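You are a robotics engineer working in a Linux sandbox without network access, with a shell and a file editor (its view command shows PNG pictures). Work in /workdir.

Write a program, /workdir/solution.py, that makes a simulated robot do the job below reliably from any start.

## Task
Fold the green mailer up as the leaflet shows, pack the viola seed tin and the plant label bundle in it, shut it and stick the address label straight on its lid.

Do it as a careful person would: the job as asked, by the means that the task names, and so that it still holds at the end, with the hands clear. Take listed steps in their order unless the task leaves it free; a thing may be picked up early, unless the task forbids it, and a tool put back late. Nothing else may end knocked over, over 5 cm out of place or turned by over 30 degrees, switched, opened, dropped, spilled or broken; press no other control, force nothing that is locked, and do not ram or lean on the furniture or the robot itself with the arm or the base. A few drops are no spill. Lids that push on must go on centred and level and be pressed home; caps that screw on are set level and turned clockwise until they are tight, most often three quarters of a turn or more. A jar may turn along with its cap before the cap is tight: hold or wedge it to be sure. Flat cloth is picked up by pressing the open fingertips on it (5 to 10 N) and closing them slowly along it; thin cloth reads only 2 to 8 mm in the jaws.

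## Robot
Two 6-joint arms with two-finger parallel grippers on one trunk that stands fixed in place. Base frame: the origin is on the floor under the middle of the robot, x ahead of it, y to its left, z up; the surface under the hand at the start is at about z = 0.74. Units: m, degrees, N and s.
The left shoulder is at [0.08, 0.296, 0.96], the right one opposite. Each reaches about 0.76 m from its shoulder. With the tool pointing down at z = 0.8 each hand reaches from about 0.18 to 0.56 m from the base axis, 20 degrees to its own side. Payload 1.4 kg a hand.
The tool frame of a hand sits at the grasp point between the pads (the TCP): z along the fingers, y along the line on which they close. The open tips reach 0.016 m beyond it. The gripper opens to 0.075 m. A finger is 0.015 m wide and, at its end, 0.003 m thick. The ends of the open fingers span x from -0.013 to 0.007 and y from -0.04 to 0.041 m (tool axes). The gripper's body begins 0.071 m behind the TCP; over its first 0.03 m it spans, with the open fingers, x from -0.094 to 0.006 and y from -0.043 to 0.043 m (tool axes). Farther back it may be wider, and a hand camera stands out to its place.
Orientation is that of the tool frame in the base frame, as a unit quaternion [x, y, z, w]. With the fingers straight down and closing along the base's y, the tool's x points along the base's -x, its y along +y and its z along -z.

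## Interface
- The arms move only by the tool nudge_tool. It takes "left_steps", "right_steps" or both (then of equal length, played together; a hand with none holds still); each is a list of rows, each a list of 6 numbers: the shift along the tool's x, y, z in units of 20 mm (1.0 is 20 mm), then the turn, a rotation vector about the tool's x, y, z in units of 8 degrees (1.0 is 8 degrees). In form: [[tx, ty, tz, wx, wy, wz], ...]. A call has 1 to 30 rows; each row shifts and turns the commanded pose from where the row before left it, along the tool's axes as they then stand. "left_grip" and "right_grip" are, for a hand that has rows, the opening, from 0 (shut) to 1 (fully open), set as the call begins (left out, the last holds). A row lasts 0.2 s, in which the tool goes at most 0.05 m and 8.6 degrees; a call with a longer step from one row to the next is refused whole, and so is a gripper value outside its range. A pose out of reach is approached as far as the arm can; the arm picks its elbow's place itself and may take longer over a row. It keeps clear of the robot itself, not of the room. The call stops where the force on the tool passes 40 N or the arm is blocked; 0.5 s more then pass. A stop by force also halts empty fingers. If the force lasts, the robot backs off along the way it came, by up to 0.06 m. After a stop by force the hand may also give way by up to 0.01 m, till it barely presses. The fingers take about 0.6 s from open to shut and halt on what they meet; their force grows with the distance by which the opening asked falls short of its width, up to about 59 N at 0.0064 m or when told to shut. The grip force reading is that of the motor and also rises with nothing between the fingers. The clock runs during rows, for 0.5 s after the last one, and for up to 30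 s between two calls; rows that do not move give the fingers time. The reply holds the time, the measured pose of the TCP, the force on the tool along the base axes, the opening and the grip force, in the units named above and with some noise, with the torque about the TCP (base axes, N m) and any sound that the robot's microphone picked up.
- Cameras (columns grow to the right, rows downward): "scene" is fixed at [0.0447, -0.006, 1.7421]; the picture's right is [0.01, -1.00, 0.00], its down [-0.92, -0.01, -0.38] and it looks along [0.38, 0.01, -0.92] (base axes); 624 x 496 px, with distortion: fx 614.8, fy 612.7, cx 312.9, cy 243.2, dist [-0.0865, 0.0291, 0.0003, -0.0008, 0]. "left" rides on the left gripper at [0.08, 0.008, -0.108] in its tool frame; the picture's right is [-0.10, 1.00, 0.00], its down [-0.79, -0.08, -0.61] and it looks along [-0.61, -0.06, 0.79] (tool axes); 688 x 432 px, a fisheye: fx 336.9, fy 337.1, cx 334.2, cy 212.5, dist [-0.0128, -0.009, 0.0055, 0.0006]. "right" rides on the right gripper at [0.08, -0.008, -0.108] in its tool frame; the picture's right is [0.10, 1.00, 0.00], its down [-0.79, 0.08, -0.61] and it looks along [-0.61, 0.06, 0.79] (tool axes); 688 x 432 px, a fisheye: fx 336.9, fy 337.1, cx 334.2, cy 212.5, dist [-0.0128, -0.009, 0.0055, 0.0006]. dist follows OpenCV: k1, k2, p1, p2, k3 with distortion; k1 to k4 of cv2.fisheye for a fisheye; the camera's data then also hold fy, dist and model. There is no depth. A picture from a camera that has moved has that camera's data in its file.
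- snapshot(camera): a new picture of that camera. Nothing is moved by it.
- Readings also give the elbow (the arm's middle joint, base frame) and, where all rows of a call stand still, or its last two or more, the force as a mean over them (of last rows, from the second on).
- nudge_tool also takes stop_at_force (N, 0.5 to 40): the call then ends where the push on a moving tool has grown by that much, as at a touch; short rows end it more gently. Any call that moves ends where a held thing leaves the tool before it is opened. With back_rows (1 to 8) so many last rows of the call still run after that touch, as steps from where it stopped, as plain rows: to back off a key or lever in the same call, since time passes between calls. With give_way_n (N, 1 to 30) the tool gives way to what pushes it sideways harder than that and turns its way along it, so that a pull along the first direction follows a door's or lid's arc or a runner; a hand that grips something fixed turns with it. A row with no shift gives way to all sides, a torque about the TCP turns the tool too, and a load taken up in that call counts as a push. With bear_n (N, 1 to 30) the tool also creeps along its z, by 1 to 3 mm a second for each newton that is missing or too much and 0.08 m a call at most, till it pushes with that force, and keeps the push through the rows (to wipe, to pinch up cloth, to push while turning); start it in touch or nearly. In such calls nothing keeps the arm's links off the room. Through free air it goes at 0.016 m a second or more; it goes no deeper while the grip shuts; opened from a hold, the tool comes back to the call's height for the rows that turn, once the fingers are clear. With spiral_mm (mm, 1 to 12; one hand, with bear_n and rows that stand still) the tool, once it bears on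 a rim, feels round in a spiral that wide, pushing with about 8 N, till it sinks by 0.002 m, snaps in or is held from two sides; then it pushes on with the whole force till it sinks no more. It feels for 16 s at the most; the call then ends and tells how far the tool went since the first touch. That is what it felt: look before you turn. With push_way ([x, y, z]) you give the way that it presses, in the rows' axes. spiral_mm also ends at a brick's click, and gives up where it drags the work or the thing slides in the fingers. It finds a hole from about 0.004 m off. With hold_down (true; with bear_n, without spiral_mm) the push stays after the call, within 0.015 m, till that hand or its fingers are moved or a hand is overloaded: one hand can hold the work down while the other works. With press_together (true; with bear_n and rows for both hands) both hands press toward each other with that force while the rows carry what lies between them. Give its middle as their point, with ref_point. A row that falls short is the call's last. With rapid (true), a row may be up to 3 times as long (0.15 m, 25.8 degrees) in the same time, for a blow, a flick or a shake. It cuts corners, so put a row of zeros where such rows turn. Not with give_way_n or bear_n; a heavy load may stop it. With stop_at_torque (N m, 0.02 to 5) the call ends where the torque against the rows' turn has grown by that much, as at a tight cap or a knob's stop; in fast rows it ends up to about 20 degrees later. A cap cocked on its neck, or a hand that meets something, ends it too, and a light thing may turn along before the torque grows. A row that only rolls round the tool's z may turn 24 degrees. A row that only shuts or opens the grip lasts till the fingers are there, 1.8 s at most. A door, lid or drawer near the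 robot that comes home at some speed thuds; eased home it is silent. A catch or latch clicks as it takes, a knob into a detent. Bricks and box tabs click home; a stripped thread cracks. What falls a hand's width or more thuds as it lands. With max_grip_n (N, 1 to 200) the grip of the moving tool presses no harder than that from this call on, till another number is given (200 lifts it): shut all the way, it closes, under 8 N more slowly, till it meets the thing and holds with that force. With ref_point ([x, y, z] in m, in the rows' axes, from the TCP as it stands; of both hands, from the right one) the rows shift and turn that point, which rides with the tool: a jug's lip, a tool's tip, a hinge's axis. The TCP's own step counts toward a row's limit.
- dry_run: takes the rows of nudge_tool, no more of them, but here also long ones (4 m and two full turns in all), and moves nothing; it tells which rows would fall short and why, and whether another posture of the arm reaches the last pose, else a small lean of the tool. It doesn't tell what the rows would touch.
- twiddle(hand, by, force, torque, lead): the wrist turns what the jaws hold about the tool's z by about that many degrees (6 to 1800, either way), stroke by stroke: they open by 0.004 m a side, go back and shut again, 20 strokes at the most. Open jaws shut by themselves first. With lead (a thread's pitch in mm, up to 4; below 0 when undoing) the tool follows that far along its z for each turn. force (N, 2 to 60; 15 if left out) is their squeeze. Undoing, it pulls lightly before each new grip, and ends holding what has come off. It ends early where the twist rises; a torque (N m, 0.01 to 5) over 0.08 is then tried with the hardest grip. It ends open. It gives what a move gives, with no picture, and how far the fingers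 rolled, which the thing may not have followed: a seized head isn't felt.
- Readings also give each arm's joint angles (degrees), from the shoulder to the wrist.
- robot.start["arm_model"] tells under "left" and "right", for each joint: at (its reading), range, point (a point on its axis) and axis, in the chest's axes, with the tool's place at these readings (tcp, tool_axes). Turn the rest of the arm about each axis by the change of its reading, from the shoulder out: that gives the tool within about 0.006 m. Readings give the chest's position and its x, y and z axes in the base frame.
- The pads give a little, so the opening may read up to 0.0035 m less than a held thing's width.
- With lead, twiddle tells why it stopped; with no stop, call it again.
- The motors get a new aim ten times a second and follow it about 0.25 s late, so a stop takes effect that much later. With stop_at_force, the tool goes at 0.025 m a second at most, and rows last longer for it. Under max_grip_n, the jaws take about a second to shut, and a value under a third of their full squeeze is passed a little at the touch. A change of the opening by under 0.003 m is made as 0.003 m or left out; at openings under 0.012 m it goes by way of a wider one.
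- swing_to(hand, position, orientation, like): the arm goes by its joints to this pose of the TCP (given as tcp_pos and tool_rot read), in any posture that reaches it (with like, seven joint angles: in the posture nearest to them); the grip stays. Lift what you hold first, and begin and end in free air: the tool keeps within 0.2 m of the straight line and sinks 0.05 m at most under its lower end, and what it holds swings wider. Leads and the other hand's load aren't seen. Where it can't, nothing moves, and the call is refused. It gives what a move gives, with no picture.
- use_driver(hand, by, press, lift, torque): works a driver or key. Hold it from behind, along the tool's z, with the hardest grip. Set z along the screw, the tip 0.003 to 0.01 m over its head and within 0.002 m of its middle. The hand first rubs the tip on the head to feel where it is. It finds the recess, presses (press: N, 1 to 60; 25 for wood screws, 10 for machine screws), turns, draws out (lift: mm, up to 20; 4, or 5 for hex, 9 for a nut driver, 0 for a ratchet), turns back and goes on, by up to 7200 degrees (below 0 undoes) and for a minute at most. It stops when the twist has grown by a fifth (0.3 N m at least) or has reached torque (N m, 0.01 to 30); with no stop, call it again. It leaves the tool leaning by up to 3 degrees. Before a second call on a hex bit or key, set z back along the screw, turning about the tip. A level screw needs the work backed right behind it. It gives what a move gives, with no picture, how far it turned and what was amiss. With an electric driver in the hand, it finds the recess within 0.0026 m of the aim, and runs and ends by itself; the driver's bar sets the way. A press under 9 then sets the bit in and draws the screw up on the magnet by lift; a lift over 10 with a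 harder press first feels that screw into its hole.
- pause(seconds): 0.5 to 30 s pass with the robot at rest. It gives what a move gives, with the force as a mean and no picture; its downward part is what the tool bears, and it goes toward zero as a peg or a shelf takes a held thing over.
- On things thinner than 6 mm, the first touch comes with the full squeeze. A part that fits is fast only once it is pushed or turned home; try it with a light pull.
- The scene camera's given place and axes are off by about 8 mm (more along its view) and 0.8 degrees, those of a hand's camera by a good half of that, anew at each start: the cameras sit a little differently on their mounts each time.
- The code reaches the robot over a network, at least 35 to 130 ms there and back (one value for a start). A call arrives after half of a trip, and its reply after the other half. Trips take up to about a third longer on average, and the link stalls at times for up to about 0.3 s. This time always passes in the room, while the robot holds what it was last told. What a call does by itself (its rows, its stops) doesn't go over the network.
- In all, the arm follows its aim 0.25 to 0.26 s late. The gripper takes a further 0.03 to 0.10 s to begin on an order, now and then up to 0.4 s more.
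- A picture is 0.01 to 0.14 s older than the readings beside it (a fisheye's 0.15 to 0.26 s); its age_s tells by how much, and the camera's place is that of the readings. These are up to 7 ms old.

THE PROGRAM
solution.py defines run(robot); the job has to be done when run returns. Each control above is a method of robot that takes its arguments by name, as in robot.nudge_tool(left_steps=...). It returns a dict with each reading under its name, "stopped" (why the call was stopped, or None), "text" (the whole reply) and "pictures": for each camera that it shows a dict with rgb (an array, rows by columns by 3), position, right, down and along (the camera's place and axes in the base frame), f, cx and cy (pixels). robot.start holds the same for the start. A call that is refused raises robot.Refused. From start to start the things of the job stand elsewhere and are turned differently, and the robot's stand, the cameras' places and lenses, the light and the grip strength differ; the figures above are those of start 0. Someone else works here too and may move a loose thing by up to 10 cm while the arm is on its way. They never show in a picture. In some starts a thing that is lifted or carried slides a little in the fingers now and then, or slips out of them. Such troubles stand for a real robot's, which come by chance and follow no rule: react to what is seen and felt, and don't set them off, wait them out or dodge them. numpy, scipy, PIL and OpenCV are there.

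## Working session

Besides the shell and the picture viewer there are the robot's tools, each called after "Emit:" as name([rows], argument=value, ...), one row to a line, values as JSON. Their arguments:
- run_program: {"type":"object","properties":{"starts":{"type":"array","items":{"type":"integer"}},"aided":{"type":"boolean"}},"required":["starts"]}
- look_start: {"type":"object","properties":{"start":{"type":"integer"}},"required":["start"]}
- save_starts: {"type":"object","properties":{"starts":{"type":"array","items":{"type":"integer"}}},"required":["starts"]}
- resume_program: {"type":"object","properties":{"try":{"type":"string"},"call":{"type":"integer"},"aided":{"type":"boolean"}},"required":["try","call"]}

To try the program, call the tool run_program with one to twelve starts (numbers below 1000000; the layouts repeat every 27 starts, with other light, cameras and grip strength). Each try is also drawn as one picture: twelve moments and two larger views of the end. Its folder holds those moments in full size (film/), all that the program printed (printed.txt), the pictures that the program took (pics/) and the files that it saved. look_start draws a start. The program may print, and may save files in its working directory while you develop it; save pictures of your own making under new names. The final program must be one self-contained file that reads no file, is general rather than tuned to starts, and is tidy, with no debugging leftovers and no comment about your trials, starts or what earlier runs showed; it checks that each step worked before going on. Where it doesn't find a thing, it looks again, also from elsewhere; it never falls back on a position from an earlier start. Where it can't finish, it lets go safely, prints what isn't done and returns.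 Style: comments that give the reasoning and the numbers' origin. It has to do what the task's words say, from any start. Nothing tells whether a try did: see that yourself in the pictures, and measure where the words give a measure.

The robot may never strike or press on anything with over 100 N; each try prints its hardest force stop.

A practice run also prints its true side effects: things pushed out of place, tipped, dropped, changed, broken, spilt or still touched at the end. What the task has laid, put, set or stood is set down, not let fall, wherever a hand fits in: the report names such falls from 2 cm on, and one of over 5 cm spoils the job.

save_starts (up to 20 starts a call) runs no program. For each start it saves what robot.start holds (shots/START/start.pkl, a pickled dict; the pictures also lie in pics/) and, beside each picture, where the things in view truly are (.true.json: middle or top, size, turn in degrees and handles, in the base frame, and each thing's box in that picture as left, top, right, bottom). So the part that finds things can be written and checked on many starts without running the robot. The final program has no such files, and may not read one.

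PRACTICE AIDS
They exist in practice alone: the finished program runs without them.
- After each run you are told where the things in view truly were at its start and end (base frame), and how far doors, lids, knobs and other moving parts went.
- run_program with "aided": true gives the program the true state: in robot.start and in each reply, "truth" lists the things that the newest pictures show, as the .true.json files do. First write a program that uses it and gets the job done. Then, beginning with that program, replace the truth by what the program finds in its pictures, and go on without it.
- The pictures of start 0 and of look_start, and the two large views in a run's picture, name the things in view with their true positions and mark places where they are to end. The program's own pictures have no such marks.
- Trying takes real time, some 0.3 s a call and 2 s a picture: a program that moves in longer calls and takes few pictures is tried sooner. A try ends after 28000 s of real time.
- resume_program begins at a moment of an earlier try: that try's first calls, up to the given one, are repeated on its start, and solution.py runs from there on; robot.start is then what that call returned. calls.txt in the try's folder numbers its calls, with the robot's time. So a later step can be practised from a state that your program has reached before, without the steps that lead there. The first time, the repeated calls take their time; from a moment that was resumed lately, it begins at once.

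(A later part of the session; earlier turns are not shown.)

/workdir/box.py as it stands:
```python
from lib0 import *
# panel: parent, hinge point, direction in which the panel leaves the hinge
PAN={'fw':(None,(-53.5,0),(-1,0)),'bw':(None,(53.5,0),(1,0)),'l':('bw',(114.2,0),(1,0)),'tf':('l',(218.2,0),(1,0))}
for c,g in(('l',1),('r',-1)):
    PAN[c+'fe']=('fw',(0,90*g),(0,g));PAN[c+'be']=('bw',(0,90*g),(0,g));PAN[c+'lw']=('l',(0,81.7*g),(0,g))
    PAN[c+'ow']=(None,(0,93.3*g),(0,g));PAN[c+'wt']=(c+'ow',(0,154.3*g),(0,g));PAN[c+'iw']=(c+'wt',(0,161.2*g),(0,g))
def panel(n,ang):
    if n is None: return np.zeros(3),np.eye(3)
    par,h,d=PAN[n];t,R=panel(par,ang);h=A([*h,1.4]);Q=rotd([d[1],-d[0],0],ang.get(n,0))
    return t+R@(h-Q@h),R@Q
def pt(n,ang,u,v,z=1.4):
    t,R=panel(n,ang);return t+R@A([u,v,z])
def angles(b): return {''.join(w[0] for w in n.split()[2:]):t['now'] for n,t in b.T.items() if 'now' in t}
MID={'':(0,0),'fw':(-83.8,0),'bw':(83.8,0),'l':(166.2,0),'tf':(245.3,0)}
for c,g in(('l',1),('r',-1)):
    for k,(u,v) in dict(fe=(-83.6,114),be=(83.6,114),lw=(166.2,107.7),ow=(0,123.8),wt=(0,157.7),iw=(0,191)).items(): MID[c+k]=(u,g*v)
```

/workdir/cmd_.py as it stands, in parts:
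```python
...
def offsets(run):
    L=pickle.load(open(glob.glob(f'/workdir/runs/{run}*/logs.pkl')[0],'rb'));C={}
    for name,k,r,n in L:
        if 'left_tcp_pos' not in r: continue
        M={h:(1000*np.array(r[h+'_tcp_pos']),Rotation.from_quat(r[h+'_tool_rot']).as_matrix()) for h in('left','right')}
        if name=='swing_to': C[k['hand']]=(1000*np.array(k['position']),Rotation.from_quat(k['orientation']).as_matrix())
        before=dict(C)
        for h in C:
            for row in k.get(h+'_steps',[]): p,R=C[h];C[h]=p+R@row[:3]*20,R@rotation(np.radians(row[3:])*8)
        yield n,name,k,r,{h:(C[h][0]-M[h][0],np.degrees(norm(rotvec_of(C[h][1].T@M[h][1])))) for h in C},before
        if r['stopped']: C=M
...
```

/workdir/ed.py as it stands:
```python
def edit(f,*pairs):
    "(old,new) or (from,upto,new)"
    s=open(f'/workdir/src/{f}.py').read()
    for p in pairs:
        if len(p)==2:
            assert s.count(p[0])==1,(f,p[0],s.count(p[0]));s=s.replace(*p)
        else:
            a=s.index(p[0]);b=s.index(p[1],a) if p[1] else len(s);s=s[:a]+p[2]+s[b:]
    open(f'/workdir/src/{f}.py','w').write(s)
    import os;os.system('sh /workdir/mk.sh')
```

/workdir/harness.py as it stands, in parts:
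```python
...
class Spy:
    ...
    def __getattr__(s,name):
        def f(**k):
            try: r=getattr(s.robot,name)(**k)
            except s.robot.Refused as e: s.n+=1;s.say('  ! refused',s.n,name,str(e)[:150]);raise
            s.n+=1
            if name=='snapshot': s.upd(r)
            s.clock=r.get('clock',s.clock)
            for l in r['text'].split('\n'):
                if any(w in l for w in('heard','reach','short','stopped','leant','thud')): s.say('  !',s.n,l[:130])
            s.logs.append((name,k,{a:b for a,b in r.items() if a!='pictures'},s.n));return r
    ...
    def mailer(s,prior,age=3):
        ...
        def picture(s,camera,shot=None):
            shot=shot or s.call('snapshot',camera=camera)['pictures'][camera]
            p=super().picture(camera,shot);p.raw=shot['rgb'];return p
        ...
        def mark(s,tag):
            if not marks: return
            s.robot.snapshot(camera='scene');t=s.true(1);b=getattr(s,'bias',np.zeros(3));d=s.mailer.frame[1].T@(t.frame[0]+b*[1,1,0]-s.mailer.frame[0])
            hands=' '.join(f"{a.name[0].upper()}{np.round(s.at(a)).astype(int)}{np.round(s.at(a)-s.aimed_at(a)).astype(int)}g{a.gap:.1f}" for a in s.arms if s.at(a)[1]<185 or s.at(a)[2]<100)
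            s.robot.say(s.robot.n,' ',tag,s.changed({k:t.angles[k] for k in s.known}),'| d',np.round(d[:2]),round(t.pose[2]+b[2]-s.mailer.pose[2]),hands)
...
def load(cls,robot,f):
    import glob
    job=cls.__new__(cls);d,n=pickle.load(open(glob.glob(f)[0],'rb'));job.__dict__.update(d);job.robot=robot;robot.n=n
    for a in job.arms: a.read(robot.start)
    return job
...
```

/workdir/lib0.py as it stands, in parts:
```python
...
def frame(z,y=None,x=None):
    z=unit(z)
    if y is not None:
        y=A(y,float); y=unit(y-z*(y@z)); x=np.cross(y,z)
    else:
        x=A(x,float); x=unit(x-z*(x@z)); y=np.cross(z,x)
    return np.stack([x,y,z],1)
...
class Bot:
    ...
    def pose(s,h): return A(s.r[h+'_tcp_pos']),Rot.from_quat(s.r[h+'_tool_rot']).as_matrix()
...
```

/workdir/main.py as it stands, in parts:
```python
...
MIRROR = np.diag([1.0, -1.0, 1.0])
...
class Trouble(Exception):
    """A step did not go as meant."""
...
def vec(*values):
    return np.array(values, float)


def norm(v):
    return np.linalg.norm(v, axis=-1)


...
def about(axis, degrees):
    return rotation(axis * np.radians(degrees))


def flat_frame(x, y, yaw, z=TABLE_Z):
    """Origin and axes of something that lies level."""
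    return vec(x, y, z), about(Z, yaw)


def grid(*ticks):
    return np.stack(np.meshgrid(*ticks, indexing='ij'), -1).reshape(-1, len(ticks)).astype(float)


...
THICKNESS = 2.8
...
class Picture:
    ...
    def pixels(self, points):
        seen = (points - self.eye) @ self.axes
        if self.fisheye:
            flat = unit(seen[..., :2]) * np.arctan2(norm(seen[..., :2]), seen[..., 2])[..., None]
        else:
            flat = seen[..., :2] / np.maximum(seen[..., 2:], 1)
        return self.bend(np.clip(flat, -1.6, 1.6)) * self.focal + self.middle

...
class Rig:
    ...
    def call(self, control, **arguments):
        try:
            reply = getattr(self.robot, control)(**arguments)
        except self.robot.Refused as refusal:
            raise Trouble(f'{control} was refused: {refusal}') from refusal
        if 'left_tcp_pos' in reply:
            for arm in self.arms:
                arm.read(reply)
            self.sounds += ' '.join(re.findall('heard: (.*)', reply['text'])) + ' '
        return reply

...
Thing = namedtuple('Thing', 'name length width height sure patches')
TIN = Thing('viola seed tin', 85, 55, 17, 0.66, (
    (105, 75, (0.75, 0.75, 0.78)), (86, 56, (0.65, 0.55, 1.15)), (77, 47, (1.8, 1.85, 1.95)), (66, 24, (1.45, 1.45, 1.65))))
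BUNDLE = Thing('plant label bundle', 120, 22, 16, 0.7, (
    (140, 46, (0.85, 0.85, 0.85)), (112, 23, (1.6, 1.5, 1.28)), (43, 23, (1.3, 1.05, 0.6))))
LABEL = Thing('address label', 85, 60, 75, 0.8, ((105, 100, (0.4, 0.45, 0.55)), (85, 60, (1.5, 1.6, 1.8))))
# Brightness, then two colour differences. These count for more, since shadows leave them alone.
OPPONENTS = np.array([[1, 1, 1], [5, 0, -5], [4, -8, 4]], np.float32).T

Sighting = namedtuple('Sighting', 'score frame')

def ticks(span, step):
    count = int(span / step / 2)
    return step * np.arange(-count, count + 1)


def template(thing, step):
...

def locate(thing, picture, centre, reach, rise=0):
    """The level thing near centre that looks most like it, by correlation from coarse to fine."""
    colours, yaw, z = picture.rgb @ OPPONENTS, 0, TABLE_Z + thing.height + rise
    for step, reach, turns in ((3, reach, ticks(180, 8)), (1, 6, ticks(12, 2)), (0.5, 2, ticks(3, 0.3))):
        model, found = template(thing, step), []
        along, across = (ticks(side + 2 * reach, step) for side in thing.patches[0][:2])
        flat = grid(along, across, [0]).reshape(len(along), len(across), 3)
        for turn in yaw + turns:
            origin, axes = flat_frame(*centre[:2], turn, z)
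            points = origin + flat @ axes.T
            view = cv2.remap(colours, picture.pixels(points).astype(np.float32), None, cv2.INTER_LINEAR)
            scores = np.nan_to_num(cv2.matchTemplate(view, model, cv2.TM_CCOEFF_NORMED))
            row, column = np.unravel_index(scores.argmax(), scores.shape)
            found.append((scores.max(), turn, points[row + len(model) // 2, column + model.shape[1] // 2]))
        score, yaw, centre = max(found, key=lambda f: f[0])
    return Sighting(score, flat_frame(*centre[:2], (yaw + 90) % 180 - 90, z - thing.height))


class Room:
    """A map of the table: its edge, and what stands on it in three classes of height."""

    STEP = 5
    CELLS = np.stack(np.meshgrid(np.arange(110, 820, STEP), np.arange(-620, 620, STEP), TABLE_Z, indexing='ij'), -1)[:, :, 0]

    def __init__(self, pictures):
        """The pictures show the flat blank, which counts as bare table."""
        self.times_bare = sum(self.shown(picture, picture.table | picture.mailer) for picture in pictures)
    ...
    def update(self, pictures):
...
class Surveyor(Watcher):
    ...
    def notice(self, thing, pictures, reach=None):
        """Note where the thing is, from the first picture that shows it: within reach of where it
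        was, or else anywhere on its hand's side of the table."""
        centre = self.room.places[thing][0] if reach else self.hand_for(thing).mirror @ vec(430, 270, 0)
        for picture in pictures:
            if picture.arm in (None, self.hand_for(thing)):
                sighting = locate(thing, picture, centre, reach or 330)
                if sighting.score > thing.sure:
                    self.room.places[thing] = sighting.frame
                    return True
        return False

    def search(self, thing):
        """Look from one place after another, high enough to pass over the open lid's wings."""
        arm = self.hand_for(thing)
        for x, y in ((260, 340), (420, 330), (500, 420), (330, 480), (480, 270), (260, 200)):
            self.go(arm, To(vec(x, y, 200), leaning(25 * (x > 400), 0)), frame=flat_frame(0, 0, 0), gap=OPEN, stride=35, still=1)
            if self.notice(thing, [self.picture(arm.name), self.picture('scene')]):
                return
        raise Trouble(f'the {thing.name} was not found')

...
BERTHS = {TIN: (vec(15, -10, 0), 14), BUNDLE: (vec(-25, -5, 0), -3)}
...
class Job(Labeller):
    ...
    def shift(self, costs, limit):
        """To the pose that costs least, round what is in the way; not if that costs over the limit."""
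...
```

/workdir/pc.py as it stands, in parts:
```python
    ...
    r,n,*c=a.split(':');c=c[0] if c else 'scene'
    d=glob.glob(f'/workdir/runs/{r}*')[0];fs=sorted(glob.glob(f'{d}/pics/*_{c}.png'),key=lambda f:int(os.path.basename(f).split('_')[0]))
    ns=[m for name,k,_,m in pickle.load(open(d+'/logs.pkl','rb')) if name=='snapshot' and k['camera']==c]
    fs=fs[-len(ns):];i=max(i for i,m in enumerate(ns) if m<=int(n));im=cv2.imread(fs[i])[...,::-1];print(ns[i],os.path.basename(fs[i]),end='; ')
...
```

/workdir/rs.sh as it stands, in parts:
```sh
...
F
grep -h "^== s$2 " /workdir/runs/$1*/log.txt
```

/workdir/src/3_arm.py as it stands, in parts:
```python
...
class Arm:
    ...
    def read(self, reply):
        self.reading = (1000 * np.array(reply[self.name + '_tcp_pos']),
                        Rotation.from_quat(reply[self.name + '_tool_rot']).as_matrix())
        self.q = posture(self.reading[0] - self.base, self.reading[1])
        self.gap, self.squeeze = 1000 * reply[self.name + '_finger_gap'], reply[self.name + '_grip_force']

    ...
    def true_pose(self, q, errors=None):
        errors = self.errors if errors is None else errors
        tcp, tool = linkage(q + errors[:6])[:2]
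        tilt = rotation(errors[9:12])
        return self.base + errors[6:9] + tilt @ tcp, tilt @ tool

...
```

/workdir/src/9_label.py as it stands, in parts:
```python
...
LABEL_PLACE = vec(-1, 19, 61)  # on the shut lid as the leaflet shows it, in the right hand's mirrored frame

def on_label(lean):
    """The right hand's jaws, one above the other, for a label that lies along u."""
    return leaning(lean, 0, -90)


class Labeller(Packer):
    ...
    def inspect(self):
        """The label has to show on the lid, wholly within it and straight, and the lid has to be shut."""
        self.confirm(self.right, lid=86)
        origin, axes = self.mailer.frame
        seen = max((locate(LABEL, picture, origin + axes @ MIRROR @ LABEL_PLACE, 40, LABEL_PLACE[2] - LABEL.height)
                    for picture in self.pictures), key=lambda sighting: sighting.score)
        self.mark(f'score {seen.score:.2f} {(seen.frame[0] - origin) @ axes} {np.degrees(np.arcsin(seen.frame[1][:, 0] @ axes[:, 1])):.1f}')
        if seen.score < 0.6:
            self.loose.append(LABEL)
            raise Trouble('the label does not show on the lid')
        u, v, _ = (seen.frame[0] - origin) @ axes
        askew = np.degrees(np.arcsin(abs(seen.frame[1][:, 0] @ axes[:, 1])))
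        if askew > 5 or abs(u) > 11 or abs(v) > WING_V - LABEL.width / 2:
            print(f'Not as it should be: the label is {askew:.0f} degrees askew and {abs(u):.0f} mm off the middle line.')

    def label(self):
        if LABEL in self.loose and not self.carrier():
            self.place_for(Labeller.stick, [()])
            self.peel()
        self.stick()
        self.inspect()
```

View /workdir/v/a.png

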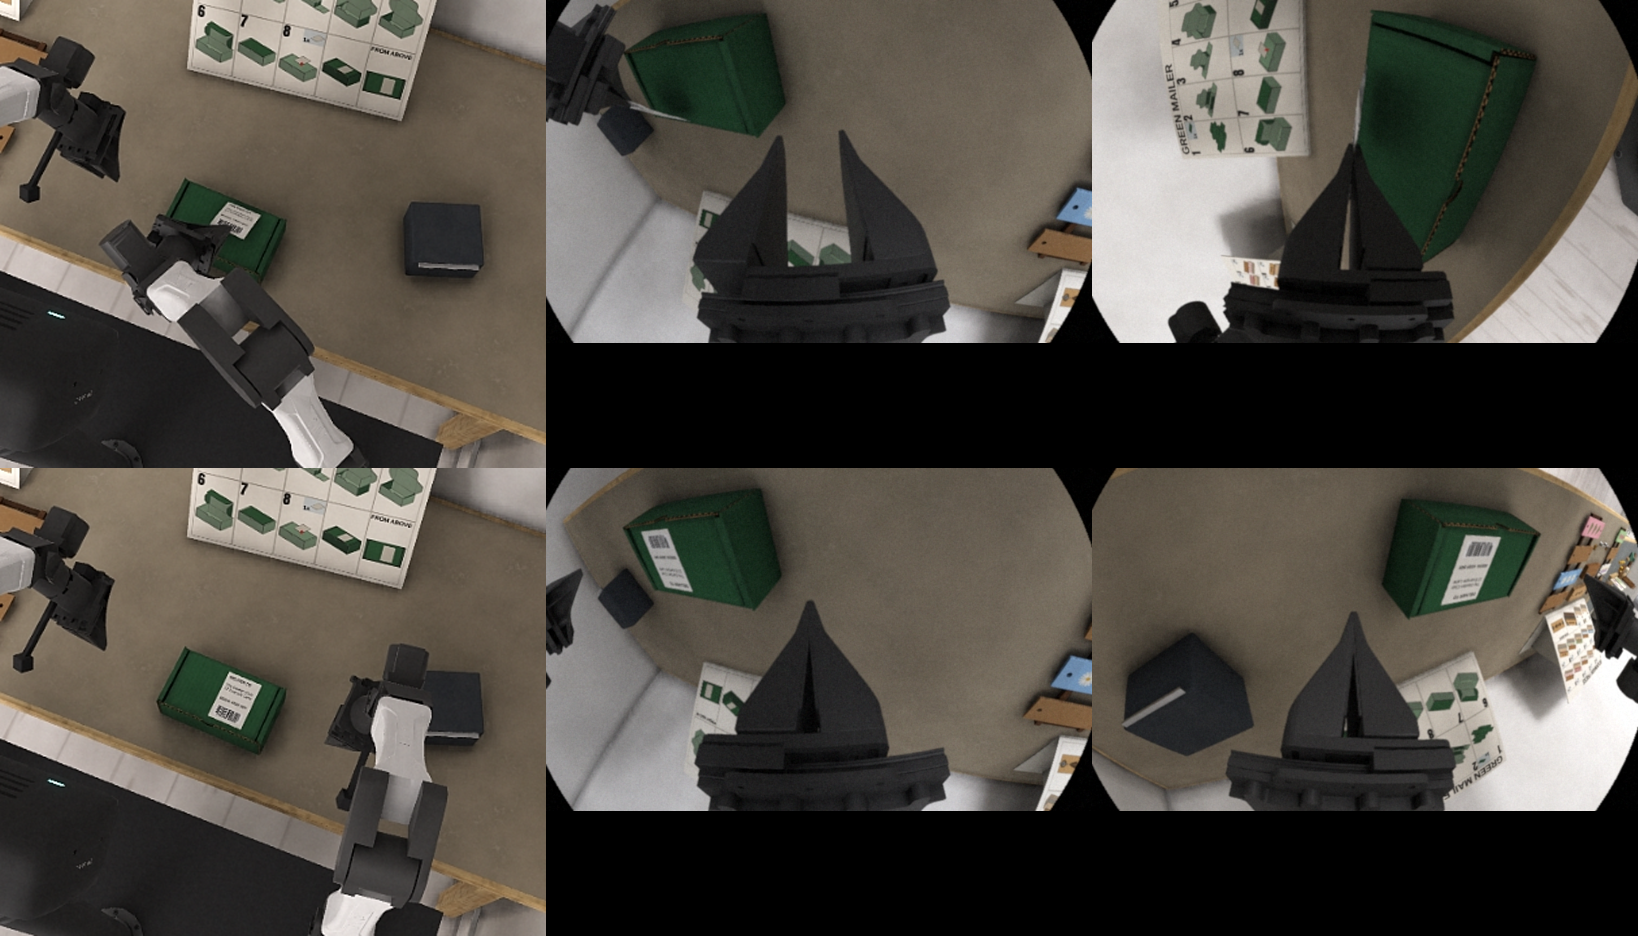

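```bash
cd /workdir && cat > sl.py <<'E'
"sl.py runs: pose of tin/bundle/label in the hand at the marks"
from harness import *
import glob
for r in sys.argv[1:]:
  for d in sorted(glob.glob(f'runs/{r}*')):
    try: L=pickle.load(open(d+'/logs.pkl','rb'));job=pickle.load(open(sorted(glob.glob(d+'/s*.ck'))[0],'rb'))[0]
    except Exception: continue
    marks={int(l.split()[0]):l.split()[1] for l in open(d+'/log.txt') if l[0].isdigit() and len(l.split())>1}
    out=[];first={}
    for name,k,rep,n in L:
        if 'left_tcp_pos' in rep:
            for a in job['arms']: a.read(rep)
        if marks.get(n) in('gripped','above','seated'):
            a=job['left'];tcp,tool=a.true_pose(a.q);nm='viola seed tin' if a.gap>40 else 'plant label bundle'
            for t in rep.get('truth',[]):
                if t['name']==nm:
                    p=(np.array(t['centre'])*1000-tcp)@tool;ax=about(Z,t['yaw'])@tool.T[0]*0+tool.T@about(Z,t['yaw'])@X
                    yaw=(np.degrees(np.arctan2(ax[1],ax[0]))+45)%90-45
                    out.append(f"{nm[0]}{marks[n][0]}{p.round().astype(int).tolist()}y{yaw:.0f}t{t['tilt']:.0f}".replace(' ',''))
    print(d[5:].replace('start',''),*out)
E
python3 sl.py 103 104
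```

```text
103_0 vg[-5,-1,15]y-1t0 va[-2,1,16]y-1t13 vs[-3,0,15]y-1t14 pg[-12,1,10]y1t0 pa[-11,4,10]y-0t5 ps[-10,4,10]y-0t5
103_1 vg[-4,4,14]y-0t0 va[-2,2,14]y-0t13 vs[-4,1,14]y0t14 pg[3,4,12]y-0t0 pa[5,4,12]y-0t3 ps[5,4,12]y1t2
103_3 vg[-3,5,15]y1t0 va[3,-2,15]y-0t14 vs[1,-3,15]y1t14 pg[-8,5,11]y1t0 pa[-5,3,10]y0t2 ps[-5,3,10]y0t3
103_4 vg[-6,-17,12]y-0t0 va[-14,12,17]y0t14 vs[-16,10,16]y0t14 pg[17,-9,8]y0t0 pa[19,4,27]y1t4 ps[7,7,9]y0t4
103_5 vg[-5,6,13]y-0t0 va[4,-5,13]y-1t13 vs[4,-7,13]y0t13 pg[9,-1,13]y-0t0 pa[3,-1,11]y-1t3 ps[8,-3,15]y-1t3
103_6 vg[-3,6,11]y-0t0 va[1,1,10]y-0t14 vs[0,-2,10]y-0t13 pg[-3,6,14]y-0t0 pa[-1,1,12]y-1t3 ps[-1,1,11]y-1t3
104_10 vg[3,1,10]y0t0 va[-3,-8,7]y-0t14 vs[-5,-9,7]y-0t14 pg[1,-1,12]y0t0 pa[-6,-6,14]y-1t3 ps[-6,-5,14]y-1t3
104_11 vg[-2,-8,14]y0t0 va[-7,-9,10]y-0t14 vs[-8,-10,11]y1t14 pg[14,4,15]y-1t2 pa[4,-9,13]y-0t5 ps[6,-10,15]y-0t5
104_12 vg[1,0,14]y1t0 va[-7,-6,11]y0t13 vs[-9,-8,11]y0t13 pg[-6,4,13]y1t0 pa[-12,-5,12]y1t3 ps[-11,-5,11]y0t2
104_14 vg[-5,3,14]y1t0 va[-1,3,12]y0t14 vs[-3,0,13]y0t14 pg[-11,3,13]y1t0 pa[6,-3,26]y1t3 ps[-6,2,11]y0t3
104_17 vg[-11,-6,13]y1t0 va[-5,3,12]y0t14 vs[-6,2,12]y1t14 pg[2,-8,12]y1t0 pa[5,1,11]y-0t4 ps[4,1,11]y0t3
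104_2 vg[7,7,13]y-2t0 va[3,-3,11]y-2t14 vs[2,-4,10]y-1t14 pg[-4,5,12]y-2t0 pa[-7,2,12]y-2t3 ps[-6,3,12]y-2t3
104_7 vg[0,4,15]y-2t0 va[4,4,16]y-2t13 vs[3,3,15]y-2t14 pg[-3,12,11]y-2t0 pa[9,9,12]y-2t4 ps[8,9,10]y-2t3
104_8 vg[0,-3,14]y0t0 va[-3,-4,14]y0t14 vs[-4,-6,13]y0t14 pg[-12,0,14]y1t0 pa[-9,-4,15]y0t3 ps[-8,-4,15]y0t3
104_9 vg[0,-9,16]y1t0 va[-6,2,17]y1t14 vs[-8,1,15]y1t13 pg[-12,-11,14]y1t0 pa[4,-5,31]y1t3 ps[-6,0,14]y-0t3
```

```bash
cd /workdir && for d in runs/103_start* runs/104_start{2,7,8,9,10,11,12,14,17}; do echo "# $d $(awk '/^== s9/{p=1} /== s10/{exit} p' $d/log.txt | grep -E " (above|seated|score) |!|plan  *\[" | sed -E 's/ +/ /g; s/\. / /g; s/\.\]/]/g; s/\[ /[/g; s/ (llw|rlw|riw|rwt|liw|lwt|fw|bw)=[0-9-]+(\([0-9]+\))?//g; s/g2[0-9.]+//; s/^[0-9]+//; s/L\[[^]]*\]//' | cut -c1-70 | tail -4| tr '\n' ';')"; done
```

```text
# runs/103_start0  plan [397 -16 29] Lchest=3; above | d [1 -2] -1 [-1 4 -4]; seated | d [1 -2] -1 [-3 5 -3]; score 0.76 [-25 -3.5 2.8] | d [1 -2] -1 [-3 3 -6];
# runs/103_start1  plan [419 -46 24] Lchest=2 Llid=3; above | d [1 -5] -1 [1 1 -3]; seated | d [1 -5] -1 [2 -1 -1]; score 0.75 [-18.8 -11.8 2.8] | d [3 -6] -2 [0 1 -1];
# runs/103_start3  plan [423 8 23] Lchest=3 Llid=2; above | d [-0 -0] 0 [-2 2 1]; seated | d [-0 -0] 0 [-1 4 0]; score 0.77 [-23.5 -4.5 2.8] | d [-0 -0] 0 [-1 2 3];
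# runs/103_start4  plan [411 -43 28] Lchest=6 Llid=3; above | d [1 -3] -2 [0 -4 3]; seated | d [-1 5] -3 [0 0 0]; score 0.79 [-22 -5.6 2.8] | d [-1 5] -3 [6 -23 -6];
# runs/103_start5  plan [451 -12 5] Llid=10; above | d [-2 -0] 0 [-5 5 -10]; seated | d [-2 0] 0 [-3 2 1]; score 0.77 [-28 -3.9 2.8] | d [-4 -0] -1 [-4 3 -3];
# runs/103_start6  plan [438 3 16] Llid=4; above | d [-2 0] 0 [-2 0 -1]; seated | d [-2 1] 0 [-1 -1 -1]; score 0.74 [-23.5 -4.5 2.8] | d [-2 1] 0 [-1 -1 0];
# runs/104_start2  plan [404 44 -4] Llid=13; above | d [-1 0] 0 [0 2 -1]; seated | d [-1 1] 0 [1 1 -1]; score 0.77 [-21.6 -6.6 2.8] | d [0 -1] -1 [-1 0 -1];
# runs/104_start7  plan [396 12 0] Llid=11; above | d [1 2] 0 [-2 -1 -2]; seated | d [1 2] 0 [-1 -2 -2]; score 0.77 [-23.1 -9.6 2.8] | d [3 1] 0 [-4 1 -1];
# runs/104_start8  plan [398 -53 28] Lchest=5 Llid=3; above | d [0 -6] -3 [-1 -3 3] R[-56 180 122][1 0 2]g30.2; seated | d [0 -6] -3 [-2 1 2] R[-56 180 122][1 0 2]g30.2; score 0.83 [-27 -4.9 2.8] | d [-3 -6] -3 [-1 -2 1] R[-55 180 122][1 0;
# runs/104_start9  plan [422 -44 20] Llid=3; above | d [-0 1] -1 [1 -6 6]; seated | d [0 2] 0 [1 -2 1]; score 0.78 [-22.7 -10.1 2.8] | d [-1 2] -1 [0 1 -7];
# runs/104_start10  plan [409 -5 5] Llid=8; above | d [-2 -1] 0 [-2 2 -2]; seated | d [-2 -1] 0 [-2 1 0]; score 0.80 [-26 -4.5 2.8] | d [-4 -0] 1 [-1 0 3];
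# runs/104_start11  plan [400 3 8] Llid=8; above | d [-1 -2] 0 [2 -1 0]; seated | d [-1 -2] 0 [1 0 4]; score 0.77 [-20.9 -2.6 2.8] | d [0 -1] 0 [1 2 -1];
# runs/104_start12  plan [433 -29 -5] Llid=12; above tf=0 | d [-3 0] 0 [-1 -1 -1] R[-39 181 117][1 -1 -3]g30.1; seated | d [-3 0] 0 [1 -4 -1] R[-39 181 117][1 -1 -3]g30.1; score 0.77 [-20.7 -10.1 2.8] | d [-1 -1] -2 [-3 3 -14] R[-38 181 117];
# runs/104_start14  plan [407 -6 -1] Llid=11; above | d [-2 -1] 0 [4 -7 4]; seated | d [-2 -1] 0 [-1 2 -1]; score 0.78 [-22.1 -8.6 2.8] | d [-2 -3] -2 [5 -9 -5];
# runs/104_start17  plan [395 10 -4] Llid=12; above | d [-1 -1] 0 [3 -6 -8]; seated | d [-1 -1] 0 [0 2 -2]; score 0.76 [-22 -5.1 2.8] | d [-1 -1] -1 [3 -7 -1];
```

```bash
cd /workdir && python3 - <<'E'
from ed import edit
edit('6_survey',("def locate(thing, picture, centre, reach, rise=0):","class Room:",'''def locate(thing, picture, plane, reach):
    """What looks most like the thing, lying on that plane within reach of its origin. By
    correlation from coarse to fine."""
    colours, (origin, axes), yaw = picture.rgb @ OPPONENTS, plane, 0
    centre = origin + thing.height * axes[:, 2]
    for step, reach, turns in ((3, reach, ticks(180, 8)), (1, 6, ticks(12, 2)), (0.5, 2, ticks(3, 0.3))):
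        model, found = template(thing, step), []
        along, across = (ticks(side + 2 * reach, step) for side in thing.patches[0][:2])
        flat = grid(along, across, [0]).reshape(len(along), len(across), 3)
        for turn in yaw + turns:
            points = centre + flat @ (axes @ about(Z, turn)).T
            view = cv2.remap(colours, picture.pixels(points).astype(np.float32), None, cv2.INTER_LINEAR)
            scores = np.nan_to_num(cv2.matchTemplate(view, model, cv2.TM_CCOEFF_NORMED))
            row, column = np.unravel_index(scores.argmax(), scores.shape)
            found.append((scores.max(), turn, points[row + len(model) // 2, column + model.shape[1] // 2]))
        score, yaw, centre = max(found, key=lambda f: f[0])
    centre, yaw = centre - thing.height * axes[:, 2], (yaw + 90) % 180 - 90
    return Sighting(score, (centre, axes @ about(Z, yaw)), (centre - origin) @ axes, yaw)


'''),
("Sighting = namedtuple('Sighting', 'score frame')","Sighting = namedtuple('Sighting', 'score frame shift yaw')  # the last two on the plane that was searched"),
("locate(thing, picture, centre, reach or 330)","locate(thing, picture, flat_frame(*centre[:2], 0), reach or 330)"),
("    def search(self, thing):",'''    def sight_at(self, thing, pictures, point, reach, turn=np.eye(3)):
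        """The best sighting on a plane that is given in the mailer's frame."""
        origin, axes = self.mailer.frame
        return max((locate(thing, picture, (origin + axes @ point, axes @ turn), reach) for picture in pictures),
                   key=lambda sighting: sighting.score)

    def search(self, thing):'''))
edit('8_pack',("""        origin, axes = self.mailer.frame
        sighting = locate(thing, self.picture(arm.name), origin + axes @ BERTHS[thing][0], 35, THICKNESS)
        self.mark(f'score {sighting.score:.2f} {(sighting.frame[0] - origin) @ axes}')
""","""        sighting = self.sight_at(thing, [self.picture(arm.name)], BERTHS[thing][0] + THICKNESS * Z, 35)
        self.mark(f'score {sighting.score:.2f} {sighting.shift}')
"""))
edit('9_label',("""        origin, axes = self.mailer.frame
        seen = max""","    def label(self):",'''        seen = self.sight_at(LOOSE_LABEL, self.pictures, MIRROR @ LABEL_PLACE, 40)
        self.mark(f'score {seen.score:.2f} {seen.shift} {seen.yaw:.1f}')
        if seen.score < 0.6:
            self.loose.append(LABEL)
            raise Trouble('the label does not show on the lid')
        # The lid is 104 mm deep, which leaves the label 10 mm at either end.
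        if abs(seen.yaw) > 5 or abs(seen.shift[0]) > 10:
            print(f'Not well done: the label is {abs(seen.yaw):.0f} degrees askew and {norm(seen.shift):.0f} mm off its place.')

'''),
("""

def on_label(lean):""","""LOOSE_LABEL = LABEL._replace(height=0)  # off its feeder


def on_label(lean):"""))
E
grep -n "LOOSE_LABEL = " -B3 -A3 src/9_label.py; cat > t6.py <<'E'
from harness import *
import glob,json
for run in sys.argv[1:]:
  for d in sorted(glob.glob(f'runs/{run}*')):
    if not os.path.exists(d+'/s14.ck'): continue
    j=Job.__new__(Job);j.__dict__.update(pickle.load(open(d+'/s14.ck','rb'))[0])
    ns=[int(l.split()[0]) for l in open(d+'/log.txt') if ' over ' in l]
    if not ns: continue
    L=pickle.load(open(d+'/logs.pkl','rb'));sn=[m for name,k,_,m in L if name=='snapshot' and k['camera']=='scene']
    fs=sorted(glob.glob(f'{d}/pics/*_scene.png'),key=lambda f:int(os.path.basename(f).split('_')[0]))[-len(sn):]
    f=fs[sn.index(ns[0])];shot=dict(pickle.load(open(f"shots/{d.split('start')[1]}/start.pkl",'rb'))['pictures']['scene'],rgb=cv2.imread(f)[...,::-1])
    p=j.picture('scene',shot)
    tr=[t for n,k,r,m in L if m==ns[0] for t in r['truth'] if t['name']=='address label']
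    out=[]
    for slope in(25,37,45):
        tip=LABEL_PLACE+42.5*X-70*vec(np.cos(np.radians(37)),0,-np.sin(np.radians(37)))+12*Z
        turn=about(Y,slope);s=j.sight_at(LOOSE_LABEL,[p],MIRROR@tip+turn@(27.5*X),25,turn)
        out.append(f'{s.score:.2f} {s.shift[:2]} {s.yaw:.1f}')
    print(d[5:],*out,'|',*[(round(t['yaw']+90-j.mailer.pose[2],1),t['tilt']) for t in tr])
E
python3 t6.py 103 104_start1[01] 105
```

```text
1-# ---------------------------------------------------------------------------- the label
2-
3-LABEL_PLACE = vec(-1, 19, 61)  # on the shut lid as the leaflet shows it, in the right hand's mirrored frame
4:LOOSE_LABEL = LABEL._replace(height=0)  # off its feeder
5-
6-
7-def on_label(lean):
103_start0 0.62 [ 1.5 -0.5] 0.8 0.78 [ 3.  -0.5] 0.0 0.81 [28.5 -1. ] 0.0 | (np.float64(0.8), 38)
103_start1 0.68 [-5.   0.1] -4.3 0.79 [2.5 2. ] 0.3 0.78 [19.9  4.5] 2.9 | (np.float64(-0.0), 38)
103_start3 0.68 [-11.   -2.5] 0.9 0.79 [ 1.5 -2.5] -0.6 0.81 [20.  -2.5] -0.3 | (np.float64(-0.1), 38)
103_start4 0.67 [ 7.5 -3.9] -3.7 0.79 [11. -2.] -0.6 0.80 [32.   0.8] 1.7 | (np.float64(-0.4), 38)
103_start5 0.71 [-8.1 -3.5] 3.7 0.79 [ 0.5 -5. ] -0.3 0.80 [15.  -6.5] -2.0 | (np.float64(-0.0), 38)
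103_start6 0.66 [ 2.5 -4. ] 2.0 0.78 [ 6.  -5.5] -0.9 0.81 [28.  -7.1] -2.0 | (np.float64(-0.6), 38)
104_start10 0.68 [-10.5  -0.4] 3.7 0.81 [ 2.5 -1. ] -0.3 0.81 [22.5 -2.9] -2.0 | (np.float64(-0.5), 38)
104_start11 0.03 [39.4  8.5] -48.9 0.03 [43.6  8.6] -47.5 0.01 [ 4.4 15.5] -82.0 | (np.float64(1.5), 38)
105_start2 0.65 [-15.  -6.] -4.0 0.79 [-2.  -5.5] -0.9 0.81 [17.  -3.5] 2.0 | (np.float64(0.9), 39)
```

```bash
cd /workdir && ls && wc -l src/*.py && cat mk.sh fs.sh rs.sh br.sh lg.sh && cat solution.py | head -80
```

```text
__pycache__
bl.py
bl2.py
box.py
br.sh
cal1.py
cal2.py
cal3.py
carve.pkl
carve.py
carve2.py
cl.py
cmd.py
cmd_.py
d1.py
d2.py
dev.py
e1.py
ed.py
exp
fit0.py
fm.py
fr.py
fr2.py
fs.sh
g1.py
g10.py
g11.py
g12.py
g13.py
g14.py
g15.py
g16.py
g17.py
g18.py
g19.py
g2.py
g20.py
g21.py
g22.py
g23.py
g24.py
g3.py
g4.py
g5.py
g6.py
g7.py
g8.py
g9.py
geo.py
geo2.py
hand.py
harness.py
ko.py
ko2.py
last.sh
lg.sh
lib0.py
lib1.py
m1.py
m2.py
m3.py
m4.py
m5.py
main.py
mk.sh
mont.py
old
pc.py
pics
pipe.py
pl.py
pl2.py
pl3.py
pv.py
reh.py
rs.sh
runs
shots
show.py
sl.py
solution.py
src
start0
sv.py
sv1.py
sv2.py
sv3.py
sv4.py
sv5.py
t1.py
t2.py
t3.py
t4.py
t5.py
t6.py
tc.py
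tk.py
tk1.py
ts.py
tv.py
tv2.py
v
vu.py
   190 src/1_base.py
   215 src/2_vision.py
   220 src/3_arm.py
   293 src/4_rig.py
    90 src/5_watch.py
   163 src/6_survey.py
   490 src/7_fold.py
   220 src/8_pack.py
    90 src/9_label.py
   250 src/A_job.py
  2221 total
cat /workdir/src/*.py > /workdir/main.py
# fs.sh [options]: set up solution.py for full dev runs
cat > /workdir/solution.py <<F
import sys;sys.path.insert(0,'/workdir')
from harness import *
def run(robot): full(robot,${1:-troubles=2})
F
# rs.sh run step until [troubles]: set up solution.py for a resume and print the call number
cat > /workdir/solution.py <<F
import sys;sys.path.insert(0,'/workdir')
from harness import *
def run(robot): full(robot,('$1','s$2'),until=$3,troubles=${4:-2})
F
grep -h "^== s$2 " /workdir/runs/$1*/log.txt
# br.sh run...: plans, troubles and odd looks only
for d in $(for r in "$@"; do ls -d /workdir/runs/$r*; done); do echo "# $(basename $d) $(grep '^==' $d/log.txt | tail -1 | cut -c4-60)"; grep -E "TROUBLE|plan|Error|thud|ex 0|score|FINAL" $d/log.txt | sed -E 's/ +/ /g; s/\. / /g; s/\.\]/]/g; s/\[ /[/g; s/While trying to //' | cut -c1-150; done
# lg.sh run [from-step]: the log without the noise
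cat /workdir/runs/$1*/log.txt | awk -v s="== s${2:-0} " 'BEGIN{p=(s=="== s0 ")} index($0,s)==1{p=1} p' | sed -E 's/ +/ /g; s/\. / /g; s/\.\]/]/g; s/\[ /[/g' | cut -c1-${3:-170}
import sys;sys.path.insert(0,'/workdir')
from harness import *
def run(robot): full(robot,('104_start2','s13'),until=14,troubles=2)
```

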